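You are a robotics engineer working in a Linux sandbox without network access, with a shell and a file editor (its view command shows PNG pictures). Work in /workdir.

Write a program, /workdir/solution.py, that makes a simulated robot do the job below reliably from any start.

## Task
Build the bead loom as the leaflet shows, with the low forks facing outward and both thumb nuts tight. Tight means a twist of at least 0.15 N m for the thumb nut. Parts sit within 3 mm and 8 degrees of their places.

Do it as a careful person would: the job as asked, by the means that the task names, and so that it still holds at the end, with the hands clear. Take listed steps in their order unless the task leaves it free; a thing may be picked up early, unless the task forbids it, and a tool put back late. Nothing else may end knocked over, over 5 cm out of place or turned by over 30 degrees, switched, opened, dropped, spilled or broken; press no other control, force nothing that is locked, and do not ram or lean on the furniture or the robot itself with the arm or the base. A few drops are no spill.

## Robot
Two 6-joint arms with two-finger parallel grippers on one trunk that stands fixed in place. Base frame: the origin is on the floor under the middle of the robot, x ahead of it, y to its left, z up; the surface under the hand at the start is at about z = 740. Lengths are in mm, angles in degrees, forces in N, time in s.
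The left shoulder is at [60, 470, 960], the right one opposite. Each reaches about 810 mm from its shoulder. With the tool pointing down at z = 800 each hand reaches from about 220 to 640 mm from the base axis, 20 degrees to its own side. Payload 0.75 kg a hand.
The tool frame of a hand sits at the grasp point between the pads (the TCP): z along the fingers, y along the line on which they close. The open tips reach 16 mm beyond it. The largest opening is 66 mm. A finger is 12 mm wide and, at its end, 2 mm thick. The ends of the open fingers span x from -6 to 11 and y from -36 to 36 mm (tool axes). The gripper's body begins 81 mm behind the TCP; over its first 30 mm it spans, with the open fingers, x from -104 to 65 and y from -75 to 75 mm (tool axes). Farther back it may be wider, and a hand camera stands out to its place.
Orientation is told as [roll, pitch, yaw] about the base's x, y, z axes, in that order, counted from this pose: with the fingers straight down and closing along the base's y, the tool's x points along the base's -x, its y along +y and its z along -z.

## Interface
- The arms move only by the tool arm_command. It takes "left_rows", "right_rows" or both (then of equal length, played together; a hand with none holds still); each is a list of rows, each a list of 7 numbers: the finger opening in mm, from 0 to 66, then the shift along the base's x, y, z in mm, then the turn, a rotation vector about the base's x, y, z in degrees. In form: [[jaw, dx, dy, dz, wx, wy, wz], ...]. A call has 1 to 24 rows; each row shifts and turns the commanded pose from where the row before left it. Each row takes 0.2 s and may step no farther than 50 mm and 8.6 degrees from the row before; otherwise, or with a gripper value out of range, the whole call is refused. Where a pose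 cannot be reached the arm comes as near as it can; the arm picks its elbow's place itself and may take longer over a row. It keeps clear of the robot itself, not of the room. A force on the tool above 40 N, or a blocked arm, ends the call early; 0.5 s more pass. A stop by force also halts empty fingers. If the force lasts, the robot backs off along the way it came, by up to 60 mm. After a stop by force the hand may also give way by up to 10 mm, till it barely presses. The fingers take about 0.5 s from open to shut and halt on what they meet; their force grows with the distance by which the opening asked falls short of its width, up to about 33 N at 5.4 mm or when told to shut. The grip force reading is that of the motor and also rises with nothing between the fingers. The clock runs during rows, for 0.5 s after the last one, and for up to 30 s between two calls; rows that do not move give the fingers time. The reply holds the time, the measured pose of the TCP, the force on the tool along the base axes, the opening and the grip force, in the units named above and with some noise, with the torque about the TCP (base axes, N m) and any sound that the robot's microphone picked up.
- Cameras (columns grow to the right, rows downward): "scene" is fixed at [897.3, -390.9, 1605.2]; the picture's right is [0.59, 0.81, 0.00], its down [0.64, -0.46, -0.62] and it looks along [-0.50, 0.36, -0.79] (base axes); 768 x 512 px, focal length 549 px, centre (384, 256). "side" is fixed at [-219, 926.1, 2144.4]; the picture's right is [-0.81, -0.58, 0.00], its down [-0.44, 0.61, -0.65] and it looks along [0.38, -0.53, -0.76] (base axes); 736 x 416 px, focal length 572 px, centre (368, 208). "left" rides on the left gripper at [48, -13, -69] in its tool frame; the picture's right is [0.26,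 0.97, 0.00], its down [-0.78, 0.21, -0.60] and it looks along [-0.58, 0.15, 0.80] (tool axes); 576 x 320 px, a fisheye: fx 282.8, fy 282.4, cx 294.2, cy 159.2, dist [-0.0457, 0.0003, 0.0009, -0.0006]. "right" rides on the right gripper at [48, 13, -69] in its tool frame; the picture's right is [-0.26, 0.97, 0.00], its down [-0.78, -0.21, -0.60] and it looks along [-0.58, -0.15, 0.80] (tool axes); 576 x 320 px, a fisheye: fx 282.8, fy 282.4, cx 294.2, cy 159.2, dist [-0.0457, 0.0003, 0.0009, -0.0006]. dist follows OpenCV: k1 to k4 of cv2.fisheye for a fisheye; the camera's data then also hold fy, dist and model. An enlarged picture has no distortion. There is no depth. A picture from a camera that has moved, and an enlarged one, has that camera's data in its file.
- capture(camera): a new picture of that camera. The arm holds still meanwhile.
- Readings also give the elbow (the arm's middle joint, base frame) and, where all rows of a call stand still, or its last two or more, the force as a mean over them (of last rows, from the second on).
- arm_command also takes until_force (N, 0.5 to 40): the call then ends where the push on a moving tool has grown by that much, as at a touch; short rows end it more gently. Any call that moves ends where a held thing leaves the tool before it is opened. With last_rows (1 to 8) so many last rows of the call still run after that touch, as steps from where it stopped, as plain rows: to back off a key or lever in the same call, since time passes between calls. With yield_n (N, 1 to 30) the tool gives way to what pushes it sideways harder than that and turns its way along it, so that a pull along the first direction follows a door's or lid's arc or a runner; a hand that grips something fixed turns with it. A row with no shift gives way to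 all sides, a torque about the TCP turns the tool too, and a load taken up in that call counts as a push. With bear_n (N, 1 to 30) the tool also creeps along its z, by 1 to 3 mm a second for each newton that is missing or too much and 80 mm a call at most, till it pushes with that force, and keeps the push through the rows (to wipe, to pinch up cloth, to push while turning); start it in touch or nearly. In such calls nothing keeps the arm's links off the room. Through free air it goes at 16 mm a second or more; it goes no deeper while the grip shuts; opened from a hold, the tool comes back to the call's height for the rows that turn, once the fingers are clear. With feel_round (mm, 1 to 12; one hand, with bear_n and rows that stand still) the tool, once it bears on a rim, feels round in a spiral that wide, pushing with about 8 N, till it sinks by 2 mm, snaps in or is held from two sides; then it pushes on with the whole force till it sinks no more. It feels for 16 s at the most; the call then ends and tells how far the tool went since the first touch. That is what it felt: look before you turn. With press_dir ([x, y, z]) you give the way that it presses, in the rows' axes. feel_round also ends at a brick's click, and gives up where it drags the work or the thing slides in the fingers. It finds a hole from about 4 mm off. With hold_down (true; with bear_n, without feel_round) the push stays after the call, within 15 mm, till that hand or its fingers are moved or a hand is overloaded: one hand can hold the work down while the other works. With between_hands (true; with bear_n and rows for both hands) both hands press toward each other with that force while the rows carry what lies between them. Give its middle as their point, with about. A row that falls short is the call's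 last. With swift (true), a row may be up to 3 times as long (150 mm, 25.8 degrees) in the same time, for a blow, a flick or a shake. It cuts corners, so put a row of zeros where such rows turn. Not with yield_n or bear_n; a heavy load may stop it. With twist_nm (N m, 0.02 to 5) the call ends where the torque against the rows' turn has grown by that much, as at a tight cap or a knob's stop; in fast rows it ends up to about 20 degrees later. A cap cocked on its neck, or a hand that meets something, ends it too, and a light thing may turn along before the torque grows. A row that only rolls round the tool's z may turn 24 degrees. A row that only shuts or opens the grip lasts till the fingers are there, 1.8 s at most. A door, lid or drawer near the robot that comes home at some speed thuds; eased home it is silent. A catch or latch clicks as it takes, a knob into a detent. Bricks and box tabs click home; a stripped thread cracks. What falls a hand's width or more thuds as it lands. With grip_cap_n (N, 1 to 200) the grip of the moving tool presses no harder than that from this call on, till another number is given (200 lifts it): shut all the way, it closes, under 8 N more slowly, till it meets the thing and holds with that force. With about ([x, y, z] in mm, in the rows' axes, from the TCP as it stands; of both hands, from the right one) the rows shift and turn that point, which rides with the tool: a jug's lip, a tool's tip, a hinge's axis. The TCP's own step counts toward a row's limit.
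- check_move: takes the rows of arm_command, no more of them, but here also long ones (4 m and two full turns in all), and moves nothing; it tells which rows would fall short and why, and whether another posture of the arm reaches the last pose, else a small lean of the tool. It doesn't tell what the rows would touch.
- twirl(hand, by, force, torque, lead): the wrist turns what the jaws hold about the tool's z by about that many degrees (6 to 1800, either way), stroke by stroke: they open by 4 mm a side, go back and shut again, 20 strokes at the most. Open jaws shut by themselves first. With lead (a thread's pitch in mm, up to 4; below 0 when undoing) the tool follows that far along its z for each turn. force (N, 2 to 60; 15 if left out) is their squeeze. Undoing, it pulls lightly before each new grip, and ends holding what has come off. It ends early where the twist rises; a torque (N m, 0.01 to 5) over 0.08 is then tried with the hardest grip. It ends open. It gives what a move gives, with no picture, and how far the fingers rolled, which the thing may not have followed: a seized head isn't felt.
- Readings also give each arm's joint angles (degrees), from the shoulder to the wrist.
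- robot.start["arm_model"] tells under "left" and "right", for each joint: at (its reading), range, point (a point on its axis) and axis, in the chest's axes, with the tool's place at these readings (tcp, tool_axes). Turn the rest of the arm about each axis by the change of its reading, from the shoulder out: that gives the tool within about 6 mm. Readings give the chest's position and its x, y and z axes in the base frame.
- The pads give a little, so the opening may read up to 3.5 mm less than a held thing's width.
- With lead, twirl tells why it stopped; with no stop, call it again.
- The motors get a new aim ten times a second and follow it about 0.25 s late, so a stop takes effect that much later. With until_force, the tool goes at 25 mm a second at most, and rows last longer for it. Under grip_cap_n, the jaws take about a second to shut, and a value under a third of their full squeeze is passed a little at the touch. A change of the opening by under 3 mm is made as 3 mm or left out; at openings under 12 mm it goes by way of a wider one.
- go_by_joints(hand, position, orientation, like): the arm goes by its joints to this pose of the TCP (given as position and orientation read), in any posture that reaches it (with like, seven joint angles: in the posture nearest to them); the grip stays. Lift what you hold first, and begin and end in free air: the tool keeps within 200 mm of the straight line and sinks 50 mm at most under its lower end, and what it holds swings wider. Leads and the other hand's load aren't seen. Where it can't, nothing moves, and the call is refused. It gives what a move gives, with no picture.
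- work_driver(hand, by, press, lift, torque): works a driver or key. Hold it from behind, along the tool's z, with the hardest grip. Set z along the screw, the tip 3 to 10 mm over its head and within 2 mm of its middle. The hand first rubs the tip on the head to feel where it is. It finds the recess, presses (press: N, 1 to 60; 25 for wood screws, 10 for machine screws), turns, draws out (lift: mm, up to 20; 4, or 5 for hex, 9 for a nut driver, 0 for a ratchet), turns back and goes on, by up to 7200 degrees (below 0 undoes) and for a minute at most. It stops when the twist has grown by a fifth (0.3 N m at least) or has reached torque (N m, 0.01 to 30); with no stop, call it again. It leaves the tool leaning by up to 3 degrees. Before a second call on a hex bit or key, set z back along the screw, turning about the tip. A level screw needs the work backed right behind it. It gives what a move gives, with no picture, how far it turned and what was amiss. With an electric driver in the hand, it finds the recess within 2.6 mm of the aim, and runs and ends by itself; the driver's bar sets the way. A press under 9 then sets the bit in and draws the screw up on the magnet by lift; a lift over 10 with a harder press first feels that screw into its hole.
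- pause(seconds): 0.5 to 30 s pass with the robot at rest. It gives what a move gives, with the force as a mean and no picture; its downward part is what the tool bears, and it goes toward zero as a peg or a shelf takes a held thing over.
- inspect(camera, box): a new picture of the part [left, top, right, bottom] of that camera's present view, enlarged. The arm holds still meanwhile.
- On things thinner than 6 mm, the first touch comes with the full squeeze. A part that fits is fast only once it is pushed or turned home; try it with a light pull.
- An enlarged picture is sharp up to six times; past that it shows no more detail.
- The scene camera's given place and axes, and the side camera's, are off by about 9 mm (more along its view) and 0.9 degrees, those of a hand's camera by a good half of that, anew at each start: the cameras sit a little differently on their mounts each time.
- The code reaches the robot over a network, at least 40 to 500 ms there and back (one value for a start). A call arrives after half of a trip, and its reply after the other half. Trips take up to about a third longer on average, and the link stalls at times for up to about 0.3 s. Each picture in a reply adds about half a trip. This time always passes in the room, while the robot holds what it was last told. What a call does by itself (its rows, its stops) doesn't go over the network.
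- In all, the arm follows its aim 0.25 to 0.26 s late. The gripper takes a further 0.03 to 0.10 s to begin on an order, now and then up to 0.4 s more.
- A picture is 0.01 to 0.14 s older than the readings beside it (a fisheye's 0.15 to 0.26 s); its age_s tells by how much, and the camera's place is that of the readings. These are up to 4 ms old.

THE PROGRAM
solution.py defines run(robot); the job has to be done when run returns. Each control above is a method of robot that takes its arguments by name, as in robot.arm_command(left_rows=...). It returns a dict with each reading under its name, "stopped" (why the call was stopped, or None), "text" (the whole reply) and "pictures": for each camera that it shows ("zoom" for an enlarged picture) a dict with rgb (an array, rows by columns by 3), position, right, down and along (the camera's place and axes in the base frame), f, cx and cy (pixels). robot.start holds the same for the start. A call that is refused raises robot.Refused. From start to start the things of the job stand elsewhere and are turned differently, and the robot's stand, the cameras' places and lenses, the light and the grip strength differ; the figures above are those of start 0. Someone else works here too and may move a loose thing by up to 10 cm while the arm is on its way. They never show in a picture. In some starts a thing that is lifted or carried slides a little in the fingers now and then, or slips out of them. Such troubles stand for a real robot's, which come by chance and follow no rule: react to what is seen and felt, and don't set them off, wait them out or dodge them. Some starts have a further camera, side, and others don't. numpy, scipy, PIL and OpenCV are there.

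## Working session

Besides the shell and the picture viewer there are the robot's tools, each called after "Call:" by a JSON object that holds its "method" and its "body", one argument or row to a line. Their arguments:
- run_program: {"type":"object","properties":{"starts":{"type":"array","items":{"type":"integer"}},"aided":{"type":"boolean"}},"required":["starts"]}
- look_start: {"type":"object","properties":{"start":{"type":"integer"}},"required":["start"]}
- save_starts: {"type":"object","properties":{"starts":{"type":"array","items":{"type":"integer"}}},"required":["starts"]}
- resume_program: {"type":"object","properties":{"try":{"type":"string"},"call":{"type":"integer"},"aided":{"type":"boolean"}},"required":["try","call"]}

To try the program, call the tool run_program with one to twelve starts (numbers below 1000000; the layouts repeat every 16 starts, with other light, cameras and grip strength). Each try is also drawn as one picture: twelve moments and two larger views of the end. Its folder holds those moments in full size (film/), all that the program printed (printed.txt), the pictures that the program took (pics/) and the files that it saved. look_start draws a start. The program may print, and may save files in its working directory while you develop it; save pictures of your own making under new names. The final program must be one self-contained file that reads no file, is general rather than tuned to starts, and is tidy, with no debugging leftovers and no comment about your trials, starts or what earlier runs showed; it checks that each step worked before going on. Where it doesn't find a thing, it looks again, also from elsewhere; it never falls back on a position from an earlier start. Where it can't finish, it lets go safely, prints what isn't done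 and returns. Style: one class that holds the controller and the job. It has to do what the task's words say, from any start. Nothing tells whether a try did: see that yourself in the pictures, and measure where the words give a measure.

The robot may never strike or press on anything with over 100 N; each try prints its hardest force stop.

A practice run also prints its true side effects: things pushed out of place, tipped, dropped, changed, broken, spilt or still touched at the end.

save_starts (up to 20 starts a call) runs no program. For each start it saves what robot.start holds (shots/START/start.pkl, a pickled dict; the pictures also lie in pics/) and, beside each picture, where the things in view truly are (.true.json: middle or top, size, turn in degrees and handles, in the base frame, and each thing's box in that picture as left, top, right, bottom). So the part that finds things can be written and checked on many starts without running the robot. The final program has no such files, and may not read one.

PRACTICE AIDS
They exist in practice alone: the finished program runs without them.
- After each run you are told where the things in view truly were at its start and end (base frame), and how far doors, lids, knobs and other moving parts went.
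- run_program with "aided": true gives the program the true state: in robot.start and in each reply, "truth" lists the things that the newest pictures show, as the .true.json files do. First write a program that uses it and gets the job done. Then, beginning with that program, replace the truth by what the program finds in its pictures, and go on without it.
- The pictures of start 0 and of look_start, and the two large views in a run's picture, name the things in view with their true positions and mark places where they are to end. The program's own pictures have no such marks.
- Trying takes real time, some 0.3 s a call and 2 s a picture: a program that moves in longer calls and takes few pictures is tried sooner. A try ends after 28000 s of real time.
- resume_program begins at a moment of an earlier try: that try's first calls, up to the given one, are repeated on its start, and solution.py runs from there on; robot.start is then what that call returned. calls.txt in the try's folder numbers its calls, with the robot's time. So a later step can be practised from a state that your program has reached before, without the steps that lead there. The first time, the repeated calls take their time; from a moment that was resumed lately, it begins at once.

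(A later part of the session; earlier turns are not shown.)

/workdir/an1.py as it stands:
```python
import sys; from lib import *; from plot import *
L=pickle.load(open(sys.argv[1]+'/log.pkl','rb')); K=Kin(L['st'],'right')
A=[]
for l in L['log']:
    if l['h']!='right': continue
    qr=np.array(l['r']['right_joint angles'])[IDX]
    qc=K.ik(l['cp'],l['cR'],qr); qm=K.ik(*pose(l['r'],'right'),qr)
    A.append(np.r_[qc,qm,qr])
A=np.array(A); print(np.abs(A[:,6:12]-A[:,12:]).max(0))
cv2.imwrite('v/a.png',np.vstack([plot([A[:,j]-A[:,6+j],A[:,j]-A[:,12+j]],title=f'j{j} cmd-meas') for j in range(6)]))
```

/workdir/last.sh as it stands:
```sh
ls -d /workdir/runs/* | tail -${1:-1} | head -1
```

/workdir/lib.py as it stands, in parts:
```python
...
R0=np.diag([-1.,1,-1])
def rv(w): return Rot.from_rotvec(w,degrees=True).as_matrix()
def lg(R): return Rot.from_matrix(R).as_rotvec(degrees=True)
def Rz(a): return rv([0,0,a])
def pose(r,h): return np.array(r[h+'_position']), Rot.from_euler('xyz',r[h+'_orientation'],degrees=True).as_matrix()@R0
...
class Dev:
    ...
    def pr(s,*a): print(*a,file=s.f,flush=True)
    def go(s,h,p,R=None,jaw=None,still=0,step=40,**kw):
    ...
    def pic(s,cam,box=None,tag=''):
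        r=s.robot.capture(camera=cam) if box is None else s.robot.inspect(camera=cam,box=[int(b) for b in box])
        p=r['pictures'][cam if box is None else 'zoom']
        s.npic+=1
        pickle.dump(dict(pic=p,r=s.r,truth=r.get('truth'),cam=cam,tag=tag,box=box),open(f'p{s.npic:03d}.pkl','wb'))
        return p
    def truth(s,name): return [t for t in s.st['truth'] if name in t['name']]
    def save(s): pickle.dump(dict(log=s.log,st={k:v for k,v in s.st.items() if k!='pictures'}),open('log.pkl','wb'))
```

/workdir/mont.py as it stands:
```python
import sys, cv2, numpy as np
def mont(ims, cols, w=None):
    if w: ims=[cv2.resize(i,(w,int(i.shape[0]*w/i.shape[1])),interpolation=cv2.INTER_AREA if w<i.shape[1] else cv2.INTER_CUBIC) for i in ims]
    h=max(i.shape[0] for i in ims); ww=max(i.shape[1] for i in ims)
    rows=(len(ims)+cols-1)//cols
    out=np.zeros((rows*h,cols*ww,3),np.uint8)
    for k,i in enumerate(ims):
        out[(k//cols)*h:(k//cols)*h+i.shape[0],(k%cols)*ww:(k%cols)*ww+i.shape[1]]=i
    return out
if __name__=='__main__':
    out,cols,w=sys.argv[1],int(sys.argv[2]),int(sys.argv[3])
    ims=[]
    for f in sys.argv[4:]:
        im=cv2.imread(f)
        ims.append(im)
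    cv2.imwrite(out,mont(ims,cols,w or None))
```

View /workdir/v/a.png

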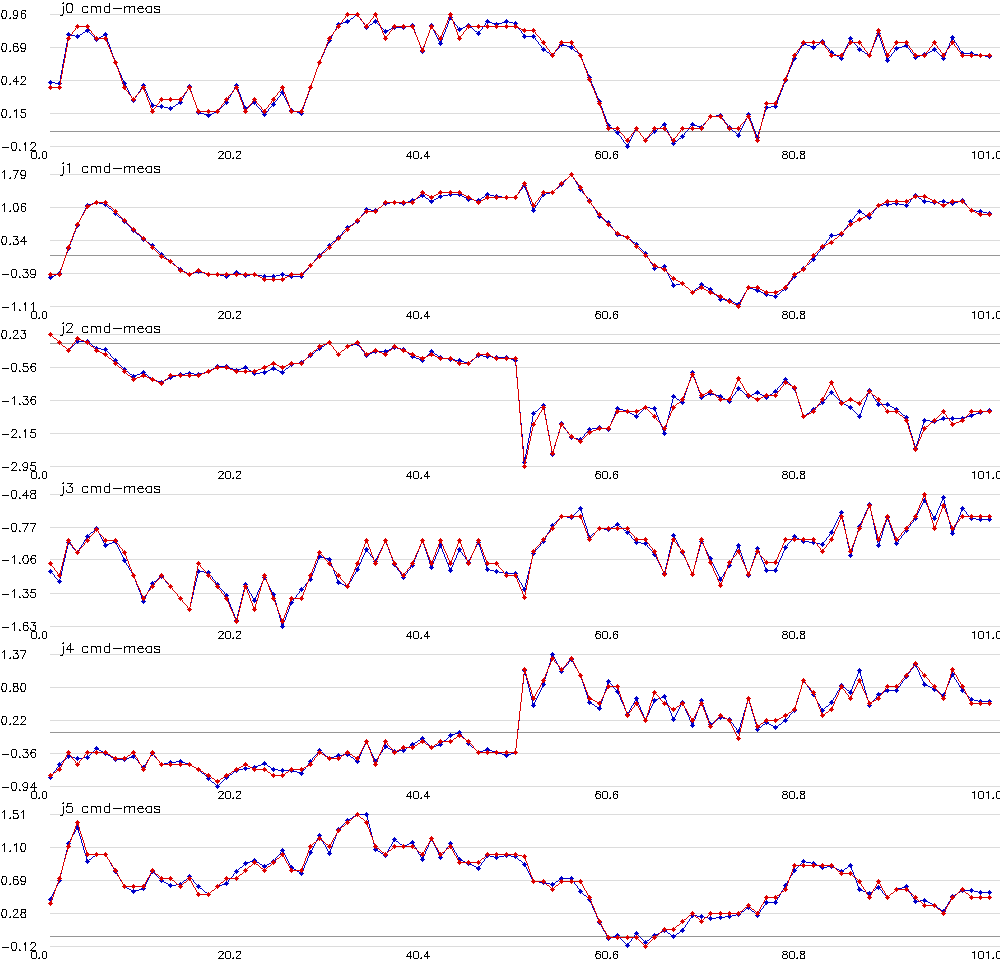

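```bash
cd /workdir; d=$(./last.sh); sed -n '1,3p;10,24p;46,58p' $d/log.txt | cut -c1-150; cat >> an1.py <<'E'
np.set_printoptions(precision=2,suppress=True,linewidth=150)
print(np.diff(A[10:26,6:12],axis=0)); print(A[52])
E
python3 an1.py $d
```

```text
left t 1.4 cmd [ 300  400 1000] err [ 2.4 -2.7  3. ] [0.1 0.  0.2] F [4.9, -4.1, 1.2] w 66.0 0.0 None []
right t 3.0 cmd [ 400 -200  900] err [-2.  -0.7 -2.6] [ 0.2  1.5 -0.4] F [7.7, 6.9, -1.5] w 66.0 0.2 None []
right t 3.8 cmd [ 400. -200.  900.] err [-2.4 -0.6 -2.9] [ 0.3  1.5 -0.2] F [5.8, 3.8, -1.7] w 66.0 0.0 None []
right t 9.2 cmd [ 376.3 -197.4  881.1] err [-3.7 -2.2  2.9] [ 0.6  0.9 -0.2] F [-2.1, -1.0, -0.4] w 66.0 0.1 None []
right t 10.0 cmd [ 379.3 -197.6  883.3] err [-5.4 -1.8  0.7] [ 0.4  1.2 -0.2] F [-1.6, 0.1, -0.2] w 66.0 0.1 None []
right t 10.8 cmd [ 382.3 -197.9  885.6] err [-5.6 -2.1 -0.2] [ 0.4  1.6 -0.4] F [-3.8, -1.6, -2.1] w 66.0 0.1 None []
right t 11.6 cmd [ 385.2 -198.2  888. ] err [-6.2 -1.8 -2.2] [0.3 1.5 0. ] F [0.6, 1.5, -2.5] w 66.0 0.1 None []
right t 12.4 cmd [ 388.2 -198.5  890.3] err [-7.1 -2.7 -3.8] [-0.   1.8 -0. ] F [-0.8, 0.1, -3.3] w 66.0 0.0 None []
right t 13.2 cmd [ 391.2 -198.8  892.7] err [-6.9 -2.  -4.6] [ 0.   1.9 -0.1] F [0.6, 2.2, -3.8] w 66.0 0.1 None []
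right t 13.9 cmd [ 394.1 -199.2  895.1] err [-6.7 -1.9 -5.7] [ 0.   2.  -0.2] F [0.6, 2.0, -4.2] w 66.0 0.1 None []
right t 14.7 cmd [ 397.1 -199.6  897.5] err [-6.4 -2.4 -6.3] [ 0.   2.2 -0.2] F [-0.4, 0.7, -4.0] w 66.0 0.1 None []
right t 15.5 cmd [ 400. -200.  900.] err [-7.  -2.3 -6.2] [-0.3  2.  -0. ] F [0.3, 1.2, -4.6] w 66.0 0.1 None []
right t 16.3 cmd [ 402.9 -200.4  902.5] err [-7.2 -2.2 -6.3] [-0.3  2.1 -0.1] F [-0.8, 1.4, -4.5] w 66.0 0.1 None []
right t 17.1 cmd [ 405.8 -200.9  905. ] err [-7.  -1.9 -5.8] [-0.2  2.2 -0.1] F [0.7, 1.5, -4.3] w 66.0 0.0 None []
right t 17.9 cmd [ 408.7 -201.4  907.5] err [-6.5 -1.8 -6.3] [-0.1  2.2 -0.1] F [1.5, 2.3, -4.1] w 66.0 0.2 None []
right t 18.7 cmd [ 411.6 -201.9  910.1] err [-6.3 -2.1 -6.2] [ 0.1  2.2 -0.2] F [0.4, 1.6, -3.4] w 66.0 0.1 None []
right t 19.4 cmd [ 414.5 -202.4  912.7] err [-6.2 -1.5 -6.5] [-0.1  2.   0.2] F [0.1, 1.4, -3.9] w 66.0 0.0 None []
right t 20.2 cmd [ 417.3 -203.   915.3] err [-6.7 -1.8 -7.1] [-0.1  2.2  0.2] F [0.7, 2.2, -3.9] w 66.0 0.1 None []
right t 37.6 cmd [ 379.3 -197.6  883.3] err [ 1.4 -2.7  8. ] [ 1.3 -0.1 -0.3] F [0.2, -1.5, 2.8] w 66.0 0.1 None []
right t 38.6 cmd [ 376.3 -197.4  881.1] err [ 0.4 -3.2  7. ] [ 1.2  0.2 -0.5] F [-1.2, -1.8, 2.8] w 66.0 0.1 None []
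right t 39.4 cmd [ 373.3 -197.2  878.8] err [ 0.9 -2.9  7.6] [ 1.1  0.1 -0.4] F [-0.1, -1.0, 2.1] w 66.0 0.1 None []
right t 40.1 cmd [ 370.2 -197.   876.6] err [ 1.2 -2.6  8.5] [ 1.3  0.1 -0.4] F [0.5, -0.4, 2.7] w 66.0 0.0 None []
right t 41.7 cmd [ 370.2 -197.   876.6] err [ 0.8 -2.6  8.2] [ 1.3  0.2 -0.4] F [0.1, -0.2, 1.9] w 66.0 0.0 None []
right t 43.3 cmd [ 370.2 -197.   876.6] err [ 0.6 -2.9  8. ] [ 1.2  0.3 -0.4] F [0.1, -0.2, 2.7] w 66.0 0.0 None []
right t 44.9 cmd [ 370.2 -197.   876.6] err [ 0.4 -2.9  7.7] [ 1.2  0.3 -0.4] F [-0.7, -1.4, 2.0] w 66.0 0.1 None []
right t 46.5 cmd [450 -50 900] err [-0.9 -5.5  0.4] [0.7 1.1 0.1] F [-9.7, -9.9, -1.6] w 66.0 0.1 None []
right t 47.3 cmd [450. -50. 900.] err [ 0.9 -5.2  1.1] [ 0.5  0.9 -0.1] F [-10.4, -11.9, -1.8] w 66.0 0.0 None []
right t 48.0 cmd [442.3 -48.4 892.5] err [ 2.  -3.   5.4] [ 1.1  0.2 -0. ] F [-0.8, -1.8, 2.9] w 66.0 0.1 None []
right t 49.0 cmd [434.5 -47.  885. ] err [ 0.5 -4.7 -0. ] [ 0.6  0.5 -0. ] F [-3.2, -4.5, -0.4] w 66.0 0.1 None []
right t 49.8 cmd [426.7 -45.8 877.8] err [ 2.6 -4.   5.3] [ 1.   0.1 -0.1] F [0.1, -0.6, 3.1] w 66.0 0.0 None []
right t 50.6 cmd [418.8 -44.8 870.7] err [ 2.3 -3.9  5.8] [ 1.1  0.  -0.1] F [1.0, 0.5, 3.5] w 66.0 0.2 None []
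[0.08239477 0.18049525 0.31523762 0.08663754 0.1896055  0.12356325]
[[-0.04 -0.06 -0.02 -0.36 -0.45 -0.41]
 [-0.19 -0.01 -0.14 -0.26 -0.01 -0.09]
 [-0.18 -0.03 -0.32 -0.11 -0.24 -0.14]
 [-0.25 -0.03 -0.25 -0.1  -0.21 -0.22]
 [-0.33 -0.1  -0.24 -0.1  -0.15 -0.29]
 [ 0.01 -0.25 -0.17 -0.54 -0.11 -0.08]
 [-0.17 -0.15 -0.28 -0.19 -0.05 -0.1 ]
 [-0.23 -0.19 -0.33 -0.1  -0.07 -0.3 ]
 [-0.27 -0.15 -0.18 -0.1  -0.36 -0.24]
 [-0.34 -0.29 -0.11  0.01 -0.31 -0.35]
 [-0.01 -0.13 -0.26 -0.52 -0.25 -0.31]
 [-0.25 -0.22 -0.06 -0.05 -0.22 -0.23]
 [-0.1  -0.17 -0.24 -0.4  -0.26 -0.14]
 [-0.28 -0.2  -0.29 -0.05 -0.11 -0.26]
 [-0.3  -0.24 -0.1   0.07 -0.17 -0.33]]
[47.12 52.09 37.45  0.02 90.5  17.08 46.35 51.1  39.14  1.02 90.03 16.4  46.3  51.   39.4   1.   89.9  16.4 ]
```

```bash
cd /workdir; cat > ortho.py <<'E'
import pickle, numpy as np, cv2
from mont import mont
def ortho(p,z=740,res=3.0,x0=100,x1=950,y0=-650,y1=650):
    xs=np.arange(x1,x0,-res); ys=np.arange(y1,y0,-res)
    X,Y=np.meshgrid(xs,ys,indexing='ij')
    P=np.stack([X,Y,np.full_like(X,z)],-1)-p['position']
    c=P@np.array([p['right'],p['down'],p['along']]).T
    u=p['f']*c[...,0]/c[...,2]+p['cx']-.5; v=p['f']*c[...,1]/c[...,2]+p['cy']-.5
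    return cv2.remap(p['rgb'][...,::-1].copy(),u.astype('f4'),v.astype('f4'),cv2.INTER_LINEAR)
if __name__=='__main__':
  ims=[]
  for s in range(16):
    d=pickle.load(open(f'shots/{s}/start.pkl','rb'))
    im=ortho(d['pictures']['scene'])
    f=lambda x,y:(int((650-y)/3),int((950-x)/3))
    for y in (470,-470): cv2.circle(im,f(60,y),int(585/3),(255,0,0))
    for x in (200,300,400): cv2.line(im,f(x,650),f(x,560),(0,255,0)); cv2.line(im,f(x,20),f(x,-20),(0,255,0))
    cv2.putText(im,str(s),(5,20),0,.7,(0,255,255),2)
    ims.append(im)
  cv2.imwrite('v/a.png',mont(ims,4))
E
python3 ortho.py
```

```text
(no output)
```

View /workdir/v/a.png

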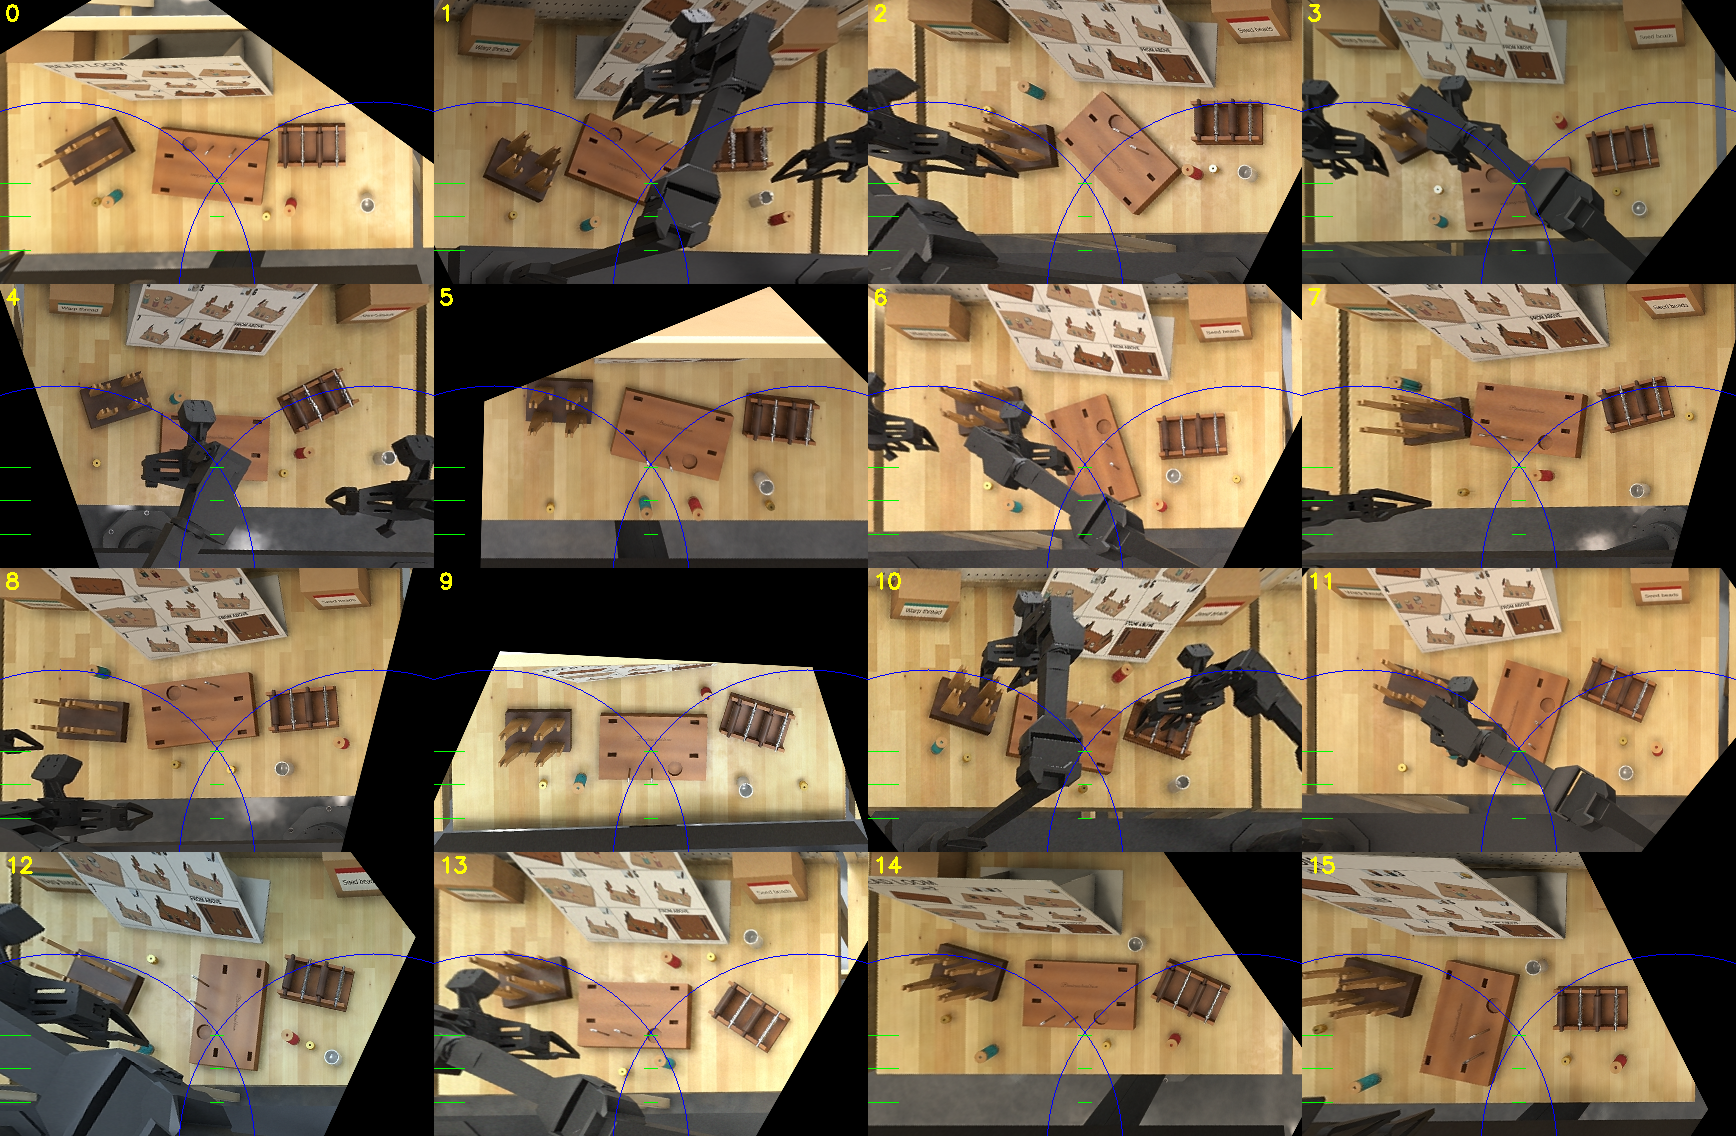

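```bash
cd /workdir; python3 - <<'E'
import numpy as np, cv2, json
c=json.load(open('runs/002_start2/pics/009_zoom.json'))
K=np.array([[c['f'],0,c['cx']],[0,c['f'],c['cy']],[0,0,1]])
o=np.array([768,0])
img=np.array([(1107,29),(1440,91),(1242,496),(853,406)],float)-o
obj=np.array([(160,95,0),(160,-95,0),(-160,-95,0),(-160,95,0)],float)
ok,r,t=cv2.solvePnP(obj,img,K,None,flags=cv2.SOLVEPNP_IPPE); R=cv2.Rodrigues(r)[0]; C=(-R.T@t).ravel()
print(cv2.projectPoints(obj,r,t,K,None)[0].reshape(-1,2)-img)
def bp(p,z=0):
    d=R.T@np.linalg.inv(K)@np.r_[np.array(p)-o,1]; return np.round(C+d*(z-C[2])/d[2],1)
for p in [(1107,72),(1284,106),(916,361),(1114,406),(1284,264),(1239,350),(1324,182),(1281,181),(1367,183),(1113,385),(1137,389),(1117,427),(1091,422)]: print(p,bp(p))
for z in (45,48,51): print(z,bp((1283,189),z),bp((1237,274),z))
for z in (-14,-16,-18,-20): print(z,bp((856,435),z))
E
```

```text
[[-0.15380731 -0.14758318]
 [ 0.19088746  0.15186522]
 [-0.20000921 -0.21662348]
 [ 0.15558154  0.20904983]]
(1107, 72) [122.2  80.1   0. ]
(1284, 106) [122.1 -20.2   0. ]
(916, 361) [-122.4   80.4    0. ]
(1114, 406) [-122.8  -19.6    0. ]
(1284, 264) [ -1.6 -61.7   0. ]
(1239, 350) [-68.3 -61.6   0. ]
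(1324, 182) [ 66.5 -60.3   0. ]
(1281, 181) [ 60.6 -39.2   0. ]
(1367, 183) [ 72.4 -81.4   0. ]
(1113, 385) [-109.5  -13.9    0. ]
(1137, 389) [-108.7  -25.6    0. ]
(1117, 427) [-135.5  -26.1    0. ]
(1091, 422) [-136.1  -13.5    0. ]
45 [  0.5 -60.9  45. ] [-66.4 -60.9  45. ]
48 [ -3.2 -62.2  48. ] [-69.8 -62.2  48. ]
51 [ -6.8 -63.4  51. ] [-73.2 -63.4  51. ]
-14 [-164.    93.2  -14. ]
-16 [-162.2   94.3  -16. ]
-18 [-160.3   95.5  -18. ]
-20 [-158.4   96.6  -20. ]
```

```bash
cd /workdir; cat >> lib.py <<'E'
SH={'left':np.array([60,470.,960]),'right':np.array([60,-470.,960])}
def azim(h,p): return np.degrees(np.arctan2(p[1]-SH[h][1],p[0]-SH[h][0]))
def lean(h,p,a,spin=0,side=0):
    return Rz(azim(h,p))@rv([side,0,0])@rv([0,-a,0])@Rz(spin)@R0
def settle(d,h,p,R,n=3,**kw):
    d.go(h,p,R,**kw)
    for i in range(n):
        pm,Rm=pose(d.r,h); pc,Rc=d.cmd[h]
        d.go(h,pc+(np.array(p)-pm)*.8,rv(lg(R@Rm.T)*.8)@Rc)
E
cat > solution.py <<'E'
import sys; sys.path.insert(0,'/workdir')
from lib import *
def run(robot):
    d=Dev(robot); h='right'
    d.go('left',[300,450,1000],R0)
    s=np.array([513.2,-77.9,790])
    R=lean(h,s,25)
    settle(d,h,s-R[:,2]*60,R); d.pic(h); d.pic(h,[130,0,450,320])
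    settle(d,h,s,R); d.pic(h)
    r=d.go(h,d.cmd[h][0],jaw=0,still=4); d.pic(h); d.pic('scene',[300,180,540,380])
    for k in range(4):
        d.go(h,d.cmd[h][0]+[-30,12,0],step=8); d.pr(d.pic('scene') is None,[t for t in pickle.load(open(f'p{d.npic:03d}.pkl','rb'))['truth'] if 'base' in t['name']])
    d.go(h,d.cmd[h][0],jaw=66,still=3)
    d.go(h,d.cmd[h][0]+[0,0,120])
    d.save()
E
```

```text
(no output)
```

Call:
{"method": "run_program", "body": {
  "starts": [0],
  "aided": true
}}

```text
start 0: the program ran to its end; ended at 21 s after 25 calls; force stops 0; side effects: none; picture: runs/005_start0/film.png
truly, at the start (base frame, mm): loom base middle [461.0, -3.0, 773.0], turned 83.0 degrees; loom upright middle [519.0, 392.0, 790.0], turned -61.0 degrees; loom upright middle [457.0, 357.0, 790.0], turned -61.0 degrees; loom upright middle [566.0, 308.0, 790.0], turned -61.0 degrees; loom upright middle [503.0, 273.0, 790.0], turned -61.0 degrees; warp roller middle [518.0, -222.0, 761.0], turned -90.0 degrees; spring bar middle [518.0, -273.0, 759.0], turned -90.0 degrees; warp roller middle [518.0, -322.0, 761.0], turned -90.0 degrees; spring bar middle [518.0, -373.0, 759.0], turned -90.0 degrees; teal thread spool middle [373.0, 280.0, 758.0], turned 102.0 degrees; red thread spool middle [341.0, -236.0, 758.0], turned 41.0 degrees; bead cup middle [348.0, -462.0, 754.0], turned -54.0 degrees; thumb nut middle [357.0, 335.0, 746.0], turned 87.0 degrees; thumb nut middle [310.0, -163.0, 746.0], turned -71.0 degrees; parts block middle [509.0, 336.0, 749.0], turned -61.0 degrees; bar cradle middle [518.0, -298.0, 751.0], turned -90.0 degrees
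truly, at the end (base frame, mm): loom base middle [396.0, 29.0, 773.0], turned 69.0 degrees; loom upright middle [519.0, 392.0, 790.0], turned -61.0 degrees; loom upright middle [457.0, 357.0, 790.0], turned -61.0 degrees; loom upright middle [566.0, 308.0, 790.0], turned -61.0 degrees; loom upright middle [503.0, 273.0, 790.0], turned -61.0 degrees; warp roller middle [518.0, -222.0, 761.0], turned -90.0 degrees; spring bar middle [518.0, -273.0, 759.0], turned -90.0 degrees; warp roller middle [518.0, -322.0, 761.0], turned -90.0 degrees; spring bar middle [518.0, -373.0, 759.0], turned -90.0 degrees; teal thread spool middle [373.0, 280.0, 758.0], turned 102.0 degrees; red thread spool middle [341.0, -236.0, 758.0], turned 41.0 degrees; bead cup middle [348.0, -462.0, 754.0], turned -54.0 degrees; thumb nut middle [357.0, 335.0, 746.0], turned 87.0 degrees; thumb nut middle [310.0, -163.0, 746.0], turned -71.0 degrees; bar cradle middle [518.0, -298.0, 751.0], turned -90.0 degrees; parts block middle [509.0, 336.0, 749.0], turned -61.0 degrees
```

```bash
cd /workdir; d=$(./last.sh); cut -c1-200 $d/log.txt; ls $d/pics/*.png | tail -9 | head -5 | xargs python3 mont.py v/a.png 3 600
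```

```text
left t 1.6 cmd [ 300  450 1000] err [ 2.6 -2.8  4.6] [-0.2 -0.3 -0.2] F [5.5, -2.9, 0.8] w 66.0 0.0 None []
right t 3.4 cmd [494.  -94.5 844.4] err [-2.9 -1.8  5.1] [0.6 0.9 0.2] F [0.8, 1.3, 2.9] w 66.0 0.2 None []
right t 4.2 cmd [496.4 -93.  840.3] err [-2.9 -3.7  2.4] [0.6 1.1 0.7] F [-2.7, -4.3, 2.5] w 66.0 0.0 None []
right t 5.0 cmd [496.8 -91.3 841.6] err [-1.8 -5.9  1.5] [0.8 1.  0.5] F [0.2, -2.3, 2.5] w 66.0 0.0 None []
right t 5.7 cmd [496.  -89.1 842.6] err [-3.3 -6.6  0.4] [0.4 1.2 0.2] F [-5.7, -6.9, 0.1] w 66.0 0.0 None []
right t 7.0 cmd [513.2 -77.9 790. ] err [-8.8 -3.4 -0.6] [0.1 1.4 0.7] F [-6.8, -5.6, 1.7] w 66.0 0.1 None []
right t 7.7 cmd [520.2 -75.2 790.5] err [-8.8 -3.1 -1.1] [0.2 1.5 0.9] F [-6.8, -6.6, 2.1] w 66.0 0.1 None []
right t 8.5 cmd [521.7 -74.9 791. ] err [-8.1 -2.5 -1. ] [0.4 1.5 1.1] F [-7.7, -6.4, 3.1] w 66.0 0.0 None []
right t 9.3 cmd [521.4 -75.3 791. ] err [-6.6 -3.1 -0.7] [0.5 1.3 0.7] F [-4.1, -4.3, 2.0] w 66.0 0.1 None []
right t 11.4 cmd [521.4 -75.3 791. ] err [-8.1 -1.2 -0.8] [0.6 1.4 0.9] F [-5.4, -4.2, 2.4] w 5.7 33.0 None []
right t 13.2 cmd [491.4 -63.3 791. ] err [ 13.2 -16.6  -0.8] [ 0.9  0.6 -1.3] F [13.1, 4.9, 0.2] w 5.5 32.9 None []
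False [{'name': 'loom base', 'centre': [456.0, -6.0, 773.0], 'size': [320.0, 190.0, 67.0], 'yaw': 81.0, 'tilt': 0, 'foot_top_z': [740.0, 807.0]}]
right t 14.9 cmd [461.4 -51.3 791. ] err [ 24.1 -27.7  -0.8] [ 0.5  0.4 -2.8] F [13.4, 0.7, 0.3] w 5.8 32.8 None []
False [{'name': 'loom base', 'centre': [443.0, -3.0, 773.0], 'size': [320.0, 190.0, 67.0], 'yaw': 78.0, 'tilt': 0, 'foot_top_z': [740.0, 807.0]}]
right t 16.6 cmd [431.4 -39.3 791. ] err [ 20.7 -22.7  -1.2] [ 0.4  0.7 -2.2] F [12.9, 2.8, -0.8] w 5.8 33.3 None []
False [{'name': 'loom base', 'centre': [416.0, 17.0, 773.0], 'size': [320.0, 190.0, 67.0], 'yaw': 74.0, 'tilt': 0, 'foot_top_z': [740.0, 807.0]}]
right t 18.3 cmd [401.4 -27.3 791. ] err [ 26.8 -26.6  -1.3] [ 0.2  0.4 -2.8] F [10.9, 1.6, 0.0] w 5.8 32.9 None []
False [{'name': 'loom base', 'centre': [398.0, 28.0, 773.0], 'size': [320.0, 190.0, 67.0], 'yaw': 70.0, 'tilt': 0, 'foot_top_z': [740.0, 807.0]}]
right t 20.2 cmd [401.4 -27.3 791. ] err [-1.1 -7.5 -3.8] [0.  1.  0.3] F [0.8, 0.4, -1.7] w 66.0 0.0 None []
right t 21.4 cmd [401.4 -27.3 911. ] err [ -1.2  -7.1 -14.2] [-0.8  1.7  0.2] F [0.6, 1.7, -4.1] w 66.0 0.1 None []
```

View /workdir/v/a.png

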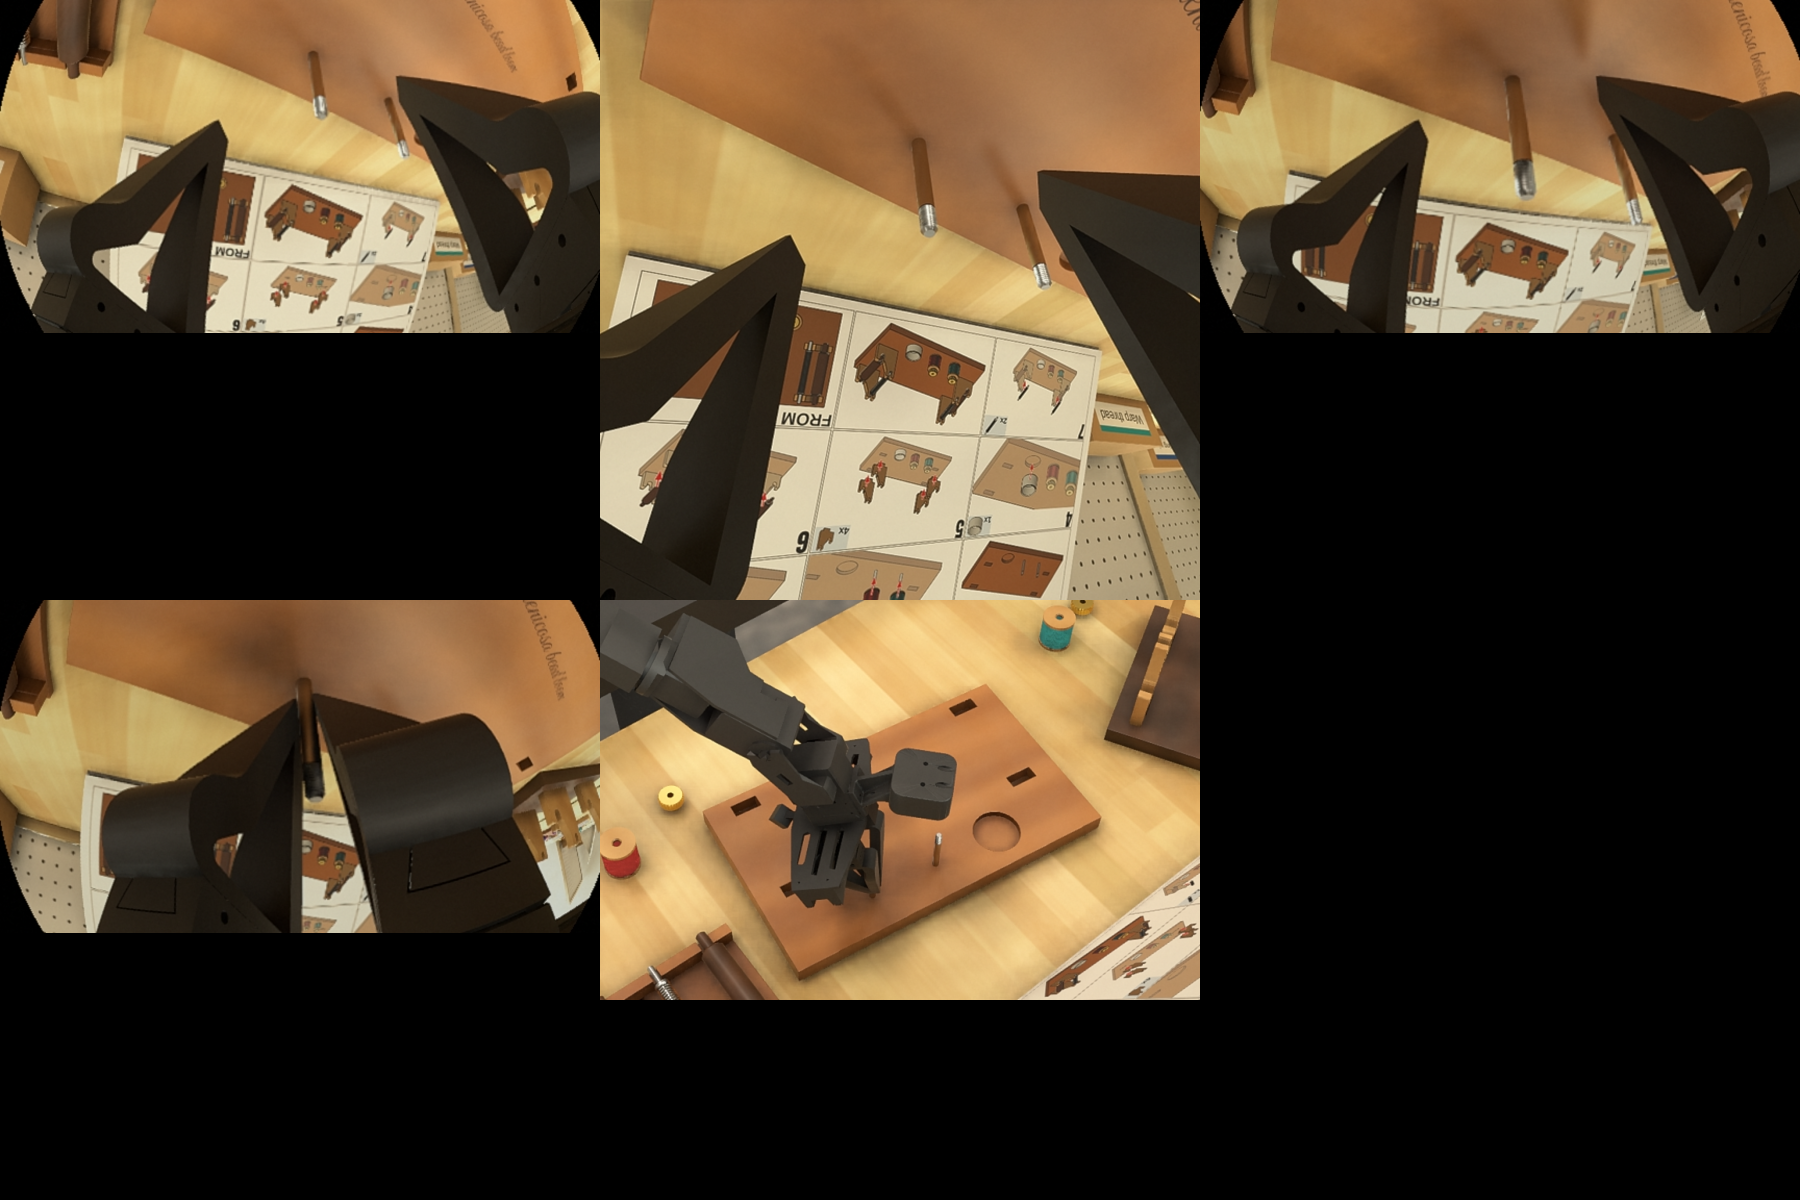

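```bash
cd /workdir; p=runs/003_start0/pics; python3 mont.py v/a.png 2 0 $p/044_right.png $p/045_zoom.png $p/046_zoom.png $p/047_zoom.png
```

```text
(no output)
```

View /workdir/v/a.png

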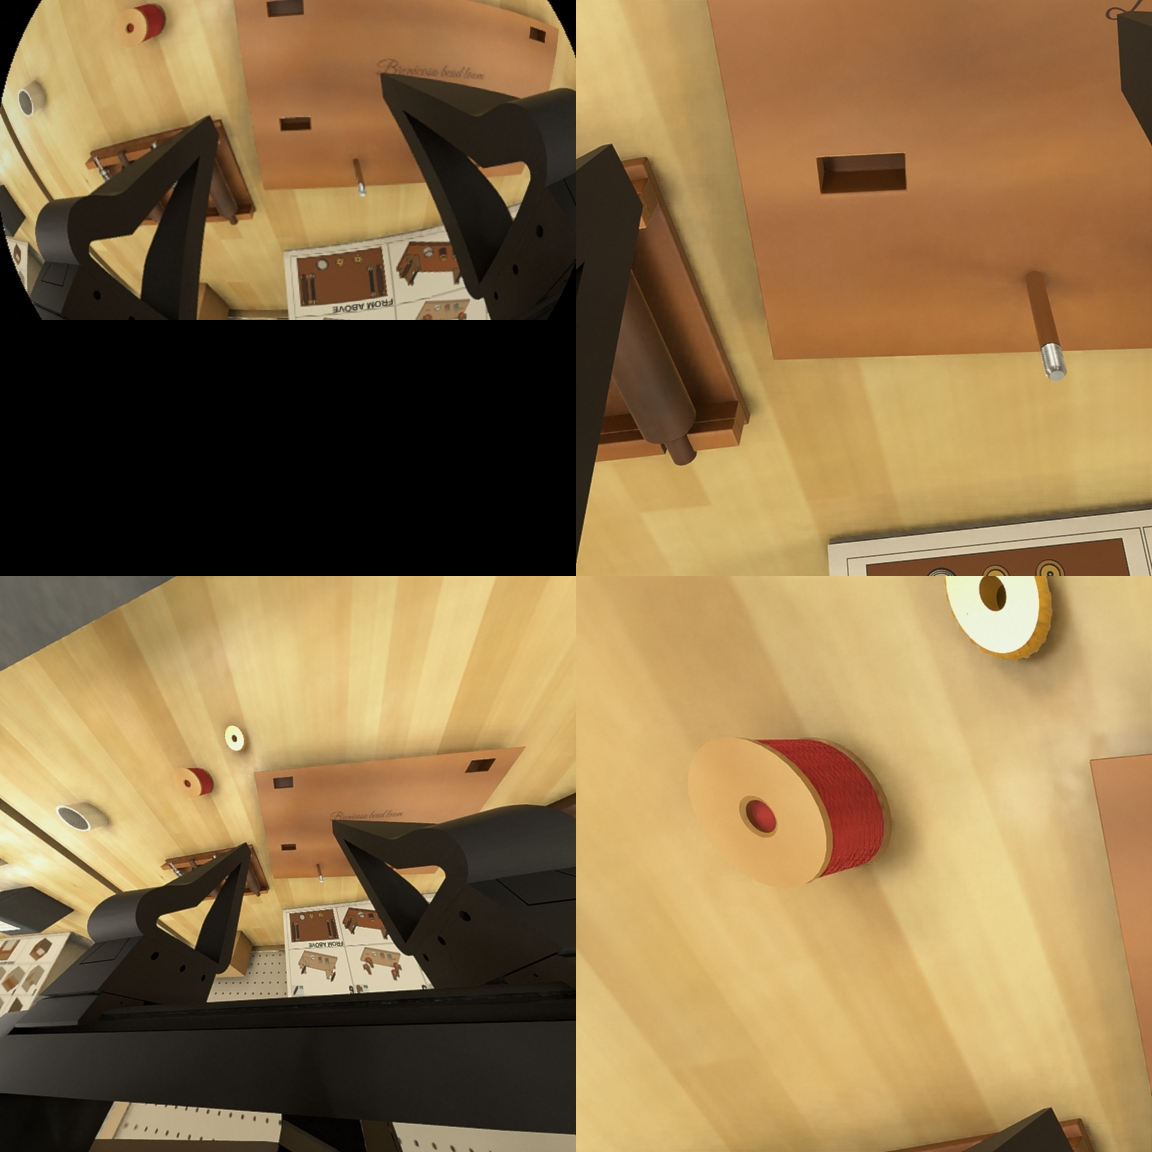

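```bash
cd /workdir; cat >> lib.py <<'E'
def camRt(p):
    R=np.array([p['right'],p['down'],p['along']],float).T
    U,_,V=np.linalg.svd(R); return U@V,np.array(p['position'],float)
def fishproj(p,c):
    r=np.hypot(c[...,0],c[...,1]); th=np.arctan2(r,c[...,2]); k=p['dist']
    td=th*(1+k[0]*th**2+k[1]*th**4+k[2]*th**6+k[3]*th**8); s=td/np.maximum(r,1e-9)
    return np.stack([p['f']*c[...,0]*s+p['cx'],p['fy']*c[...,1]*s+p['cy']],-1)
def zoom_at(d,cam,P,rad,tag=''):
    p=d.st['pictures'][cam]; Rc,tc=camRt(p)
    if cam in SH:
        t0,Rt0=pose(d.st,cam); t,Rt=pose(d.r,cam)
        tc=t+Rt@Rt0.T@(tc-t0); Rc=Rt@Rt0.T@Rc
    c=(np.array(P,float)-tc)@Rc
    uv=fishproj(p,c) if cam in SH else np.array([p['f']*c[0]/c[2]+p['cx'],p['f']*c[1]/c[2]+p['cy']])
    h=p['f']*rad/np.linalg.norm(c); H,W=p['rgb'].shape[:2]
    b=[max(0,uv[0]-h),max(0,uv[1]-h),min(W,uv[0]+h),min(H,uv[1]+h)]
    if b[3]-b[1]<20 or b[2]-b[0]<20: d.pr('out of view',tag); return None
    return d.pic(cam,b,tag)
E
cat > solution.py <<'E'
import sys; sys.path.insert(0,'/workdir')
from lib import *
def run(robot):
    d=Dev(robot); rng=np.random.default_rng(0)
    park={'left':[300,450,1000],'right':[300,-450,1000]}
    def T(n,i=0): return np.array(d.truth(n)[i]['centre'])
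    def view(h,P,R,dist,rad,tag):
        p=np.array(P)-R[:,2]*dist
        d.go(h,p+[0,0,40],R); d.go(h,p,R,still=3); zoom_at(d,h,P,rad,tag)
    for h in ('left','right'): d.go(h,park[h],R0)
    d.pic('scene',tag='full'); zoom_at(d,'scene',T('base'),190,'base'); zoom_at(d,'side',T('base'),190,'base')
    zoom_at(d,'scene',T('block'),130,'block'); zoom_at(d,'side',T('block'),130,'block');zoom_at(d,'scene',T('cradle'),130,'cradle')
    for h,s in (('right',-1),('left',1)):
        for k in range(22):
            P=np.array([rng.uniform(360,480),s*rng.uniform(-20,110),758]); a=rng.uniform(0,40)
            a=max(a,np.degrees(np.arcsin(np.clip((np.linalg.norm((P-SH[h])[:2])-560)/300,0,1))))
            R=lean(h,P,a,spin=rng.uniform(-90,90) if k%3 else rng.uniform(-150,150),side=rng.uniform(-15,15))
            p=P-R[:,2]*rng.uniform(130,190)
            d.go(h,p,R,still=3); d.pic(h,[60,0,516,320],'post')
        d.go(h,park[h],R0)
        if h=='right':
            for n,i in (('red',0),('nut',1),('cup',0)):
                P=T(n,i)
                for a in (0,40): view(h,P,lean(h,P,a),70,32,n)
            for n,i in (('roller',1),('bar',0)):
                P=T(n,i)
                view(h,P,Rz(90)@R0,100,75,n)
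                view(h,P,rv([0,-35,0])@R0,110,75,n)
            d.go(h,park[h],R0)
        else:
            P=T('upright',1)
            view(h,P,Rz(29)@rv([0,-50,0])@R0,90,62,'up_side')
            view(h,P,Rz(29)@rv([0,-20,0])@R0,100,62,'up_side')
            view(h,P,Rz(-61)@R0,110,62,'up_top')
            d.go(h,P+[0,0,170],Rz(-61)@R0); view(h,T('block'),R0,200,130,'block')
            P=T('upright',1)+[0,0,22]; R=Rz(-61)@R0
            settle(d,h,P+[0,0,70],R,jaw=40); settle(d,h,P,R); d.pic(h,[130,0,450,320],'pregrip')
            d.go(h,d.cmd[h][0],jaw=0,still=3); d.pic(h,[130,0,450,320],'grip')
            for k in range(3): d.go(h,d.cmd[h][0]+[0,0,10])
            d.go(h,d.cmd[h][0]+[0,0,60]); d.pic(h,[130,0,450,320],'grip')
            d.go(h,[380,60,900],Rz(-50)@R0,still=2)
            P=np.array([380,60,865]); R=Rz(40)@rv([0,-54,0])@R0
            for k in range(2):
                d.go('right',P-R@np.array([-30,0,95]),R,still=2); zoom_at(d,'right',P,70,'held'); zoom_at(d,'scene',P,70,'held')
                d.pic('right',[60,0,516,320],'held')
                if k==0: d.go(h,[380,60,900],Rz(20)@R0,still=2)
            d.go('right',park['right'],R0)
    for j in (66,45,24,12,0):
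        d.go('right',[380,-300,930],R0,jaw=j,still=4); d.pic('right',[100,0,476,320],f'jaw{j}')
    d.save()
E
```

```text
(no output)
```

Call:
{"method": "run_program", "body": {
  "starts": [0],
  "aided": true
}}

```text
start 0: the program ran to its end; ended at 182 s after 169 calls; force stops 0; side effects: w loom upright is still touched; picture: runs/006_start0/film.png
truly, at the start (base frame, mm): loom base middle [461.0, -3.0, 773.0], turned 83.0 degrees; loom upright middle [519.0, 392.0, 790.0], turned -61.0 degrees; loom upright middle [457.0, 357.0, 790.0], turned -61.0 degrees; loom upright middle [566.0, 308.0, 790.0], turned -61.0 degrees; loom upright middle [503.0, 273.0, 790.0], turned -61.0 degrees; warp roller middle [518.0, -222.0, 761.0], turned -90.0 degrees; spring bar middle [518.0, -273.0, 759.0], turned -90.0 degrees; warp roller middle [518.0, -322.0, 761.0], turned -90.0 degrees; spring bar middle [518.0, -373.0, 759.0], turned -90.0 degrees; teal thread spool middle [373.0, 280.0, 758.0], turned 102.0 degrees; red thread spool middle [341.0, -236.0, 758.0], turned 41.0 degrees; bead cup middle [348.0, -462.0, 754.0], turned -54.0 degrees; thumb nut middle [357.0, 335.0, 746.0], turned 87.0 degrees; thumb nut middle [310.0, -163.0, 746.0], turned -71.0 degrees; parts block middle [509.0, 336.0, 749.0], turned -61.0 degrees; bar cradle middle [518.0, -298.0, 751.0], turned -90.0 degrees
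truly, at the end (base frame, mm): loom base middle [461.0, -3.0, 773.0], turned 83.0 degrees; loom upright middle [517.0, 394.0, 790.0], turned -61.0 degrees; loom upright middle [448.0, 8.0, 888.0], turned -14.0 degrees; loom upright middle [564.0, 309.0, 790.0], turned -62.0 degrees; loom upright middle [501.0, 274.0, 790.0], turned -61.0 degrees; warp roller middle [518.0, -222.0, 761.0], turned -90.0 degrees; spring bar middle [518.0, -273.0, 759.0], turned -90.0 degrees; warp roller middle [518.0, -322.0, 761.0], turned -90.0 degrees; spring bar middle [518.0, -373.0, 759.0], turned -90.0 degrees; teal thread spool middle [373.0, 280.0, 758.0], turned 102.0 degrees; red thread spool middle [341.0, -236.0, 758.0], turned 41.0 degrees; bead cup middle [348.0, -462.0, 754.0], turned -54.0 degrees; thumb nut middle [357.0, 335.0, 746.0], turned 87.0 degrees; thumb nut middle [310.0, -163.0, 746.0], turned -71.0 degrees; bar cradle middle [518.0, -298.0, 751.0], turned -90.0 degrees; leaflet middle [756.0, 28.0, 873.0], turned -88.0 degrees
```

```bash
cd /workdir; d=$(./last.sh); grep -v "None \[\]" $d/log.txt | cut -c1-300; tail -32 $d/log.txt | cut -c1-140 | head -20;  cat > showp.py <<'E'
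import sys,pickle,glob,cv2; from mont import mont
d,out,cols,w=sys.argv[1:5]; ims=[]
for f in sorted(glob.glob(d+'/p*.pkl')):
    q=pickle.load(open(f,'rb')); n=f[-7:-4]
    if q['tag'] in sys.argv[5:] or n in sys.argv[5:]:
        im=q['pic']['rgb'][...,::-1].copy(); cv2.putText(im,n+' '+q['tag'],(5,20),0,.6,(255,255,0),2); ims.append(im)
cv2.imwrite(out,mont(ims,int(cols),int(w) or None))
E
python3 showp.py $d v/a.png 4 480 red nut cup roller bar up_side;  python3 showp.py $d v/b.png 4 480 up_top pregrip grip held jaw66 jaw24
```

```text
out of view red
out of view red
out of view nut
out of view nut
out of view cup
out of view cup
out of view roller
out of view roller
out of view bar
out of view bar
out of view held
out of view held
left t 136.8 cmd [427.1 340.4 924. ] err [ 65.7 -50.2  10.6] [  7.   -5.9 -36.8] F [0.0, -1.1, -4.6] w 66.0 0.1 None []
left t 138.2 cmd [427.1 340.4 884. ] err [ 67.7 -53.1  24.4] [  6.3  -7.4 -36.9] F [1.8, -1.4, 3.5] w 66.0 0.1 None []
left t 141.3 cmd [457. 357. 940.] err [ 66.8 -53.4  20.3] [-14.3   6.3 -34.6] F [-10.8, 2.2, -3.7] w 66.0 0.1 None []
left t 142.7 cmd [457. 357. 900.] err [ 68.7 -53.   24.3] [-14.3   5.7 -34.8] F [0.4, -1.1, 3.0] w 66.0 0.0 None []
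left t 144.0 cmd [457. 357. 960.] err [ 68.  -52.7   9.6] [-14.4   7.6 -35.1] F [0.3, -0.5, -3.1] w 66.0 0.1 None []
left t 146.4 cmd [509. 336. 989.] err [ 70.  -47.1  19. ] [-11.1  -8.5 -34.9] F [-13.0, 5.3, -3.9] w 66.0 0.1 None []
left t 147.8 cmd [509. 336. 949.] err [ 71.7 -47.1  18.8] [-10.9  -8.7 -34.1] F [5.4, -0.8, 2.4] w 66.0 0.1 None []
left t 150.1 cmd [457. 357. 882.] err [ 69.5 -53.   25. ] [-14.4   5.5 -34.1] F [0.0, -0.8, 3.0] w 40.0 0.1 None []
left t 151.4 cmd [401.4 399.4 862. ] err [ 69.3 -48.7  16.5] [-14.2   6.9 -34.9] F [7.9, -1.4, -1.9] w 40.0 0.1 None []
left t 152.2 cmd [390.4 404.4 864.8] err [ 69.  -49.1  17.3] [-13.5   6.8 -35.1] F [8.6, -1.2, -1.3] w 40.0 0.0 None []
left t 153.0 cmd [388.5 405.8 864.7] err [ 68.9 -49.2  16.9] [-13.3   6.5 -35.2] F [9.0, -2.6, -1.8] w 40.0 0.1 None []
left t 154.6 cmd [457. 357. 812.] err [ 63.9 -51.4  21.6] [-14.    6.3 -34.5] F [-9.1, 2.5, 1.7] w 40.0 0.0 None []
left t 156.0 cmd [405.9 398.1 794.7] err [ 69.7 -53.   20.9] [-14.1   6.  -35.4] F [7.3, -2.3, 0.6] w 40.0 0.5 None []
left t 156.8 cmd [391.  407.6 791.8] err [ 66.  -50.1  17.6] [-13.9   6.8 -35.1] F [8.1, -2.3, -4.6] w 40.0 0.0 None []
left t 157.6 cmd [391.  407.2 793.9] err [ 66.6 -48.4  16.8] [-13.6   6.6 -35.2] F [8.0, -2.0, -4.1] w 40.0 0.0 None []
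left t 159.3 cmd [391.  407.2 793.9] err [ 66.2 -48.3  16.9] [-13.5   6.6 -35.2] F [7.0, -2.5, 0.6] w 11.2 33.1 None []
left t 160.2 cmd [391.  407.2 803.9] err [ 63.8 -48.2  14.4] [-13.5   7.  -35.1] F [1.7, -0.6, -5.4] w 11.2 32.9 None []
left t 161.0 cmd [391.  407.2 813.9] err [ 62.3 -47.6  13.7] [-13.3   7.2 -35.1] F [-0.1, 0.9, -5.4] w 11.2 32.8 None []
left t 161.8 cmd [391.  407.2 823.9] err [ 62.9 -47.8  13.4] [-13.3   7.2 -35.1] F [1.7, 1.6, -4.1] w 11.2 33.6 None []
left t 162.7 cmd [391.  407.2 883.9] err [ 64.7 -48.4  13. ] [-13.3   7.1 -35.1] F [0.5, 0.2, -4.9] w 11.2 32.7 None []
```

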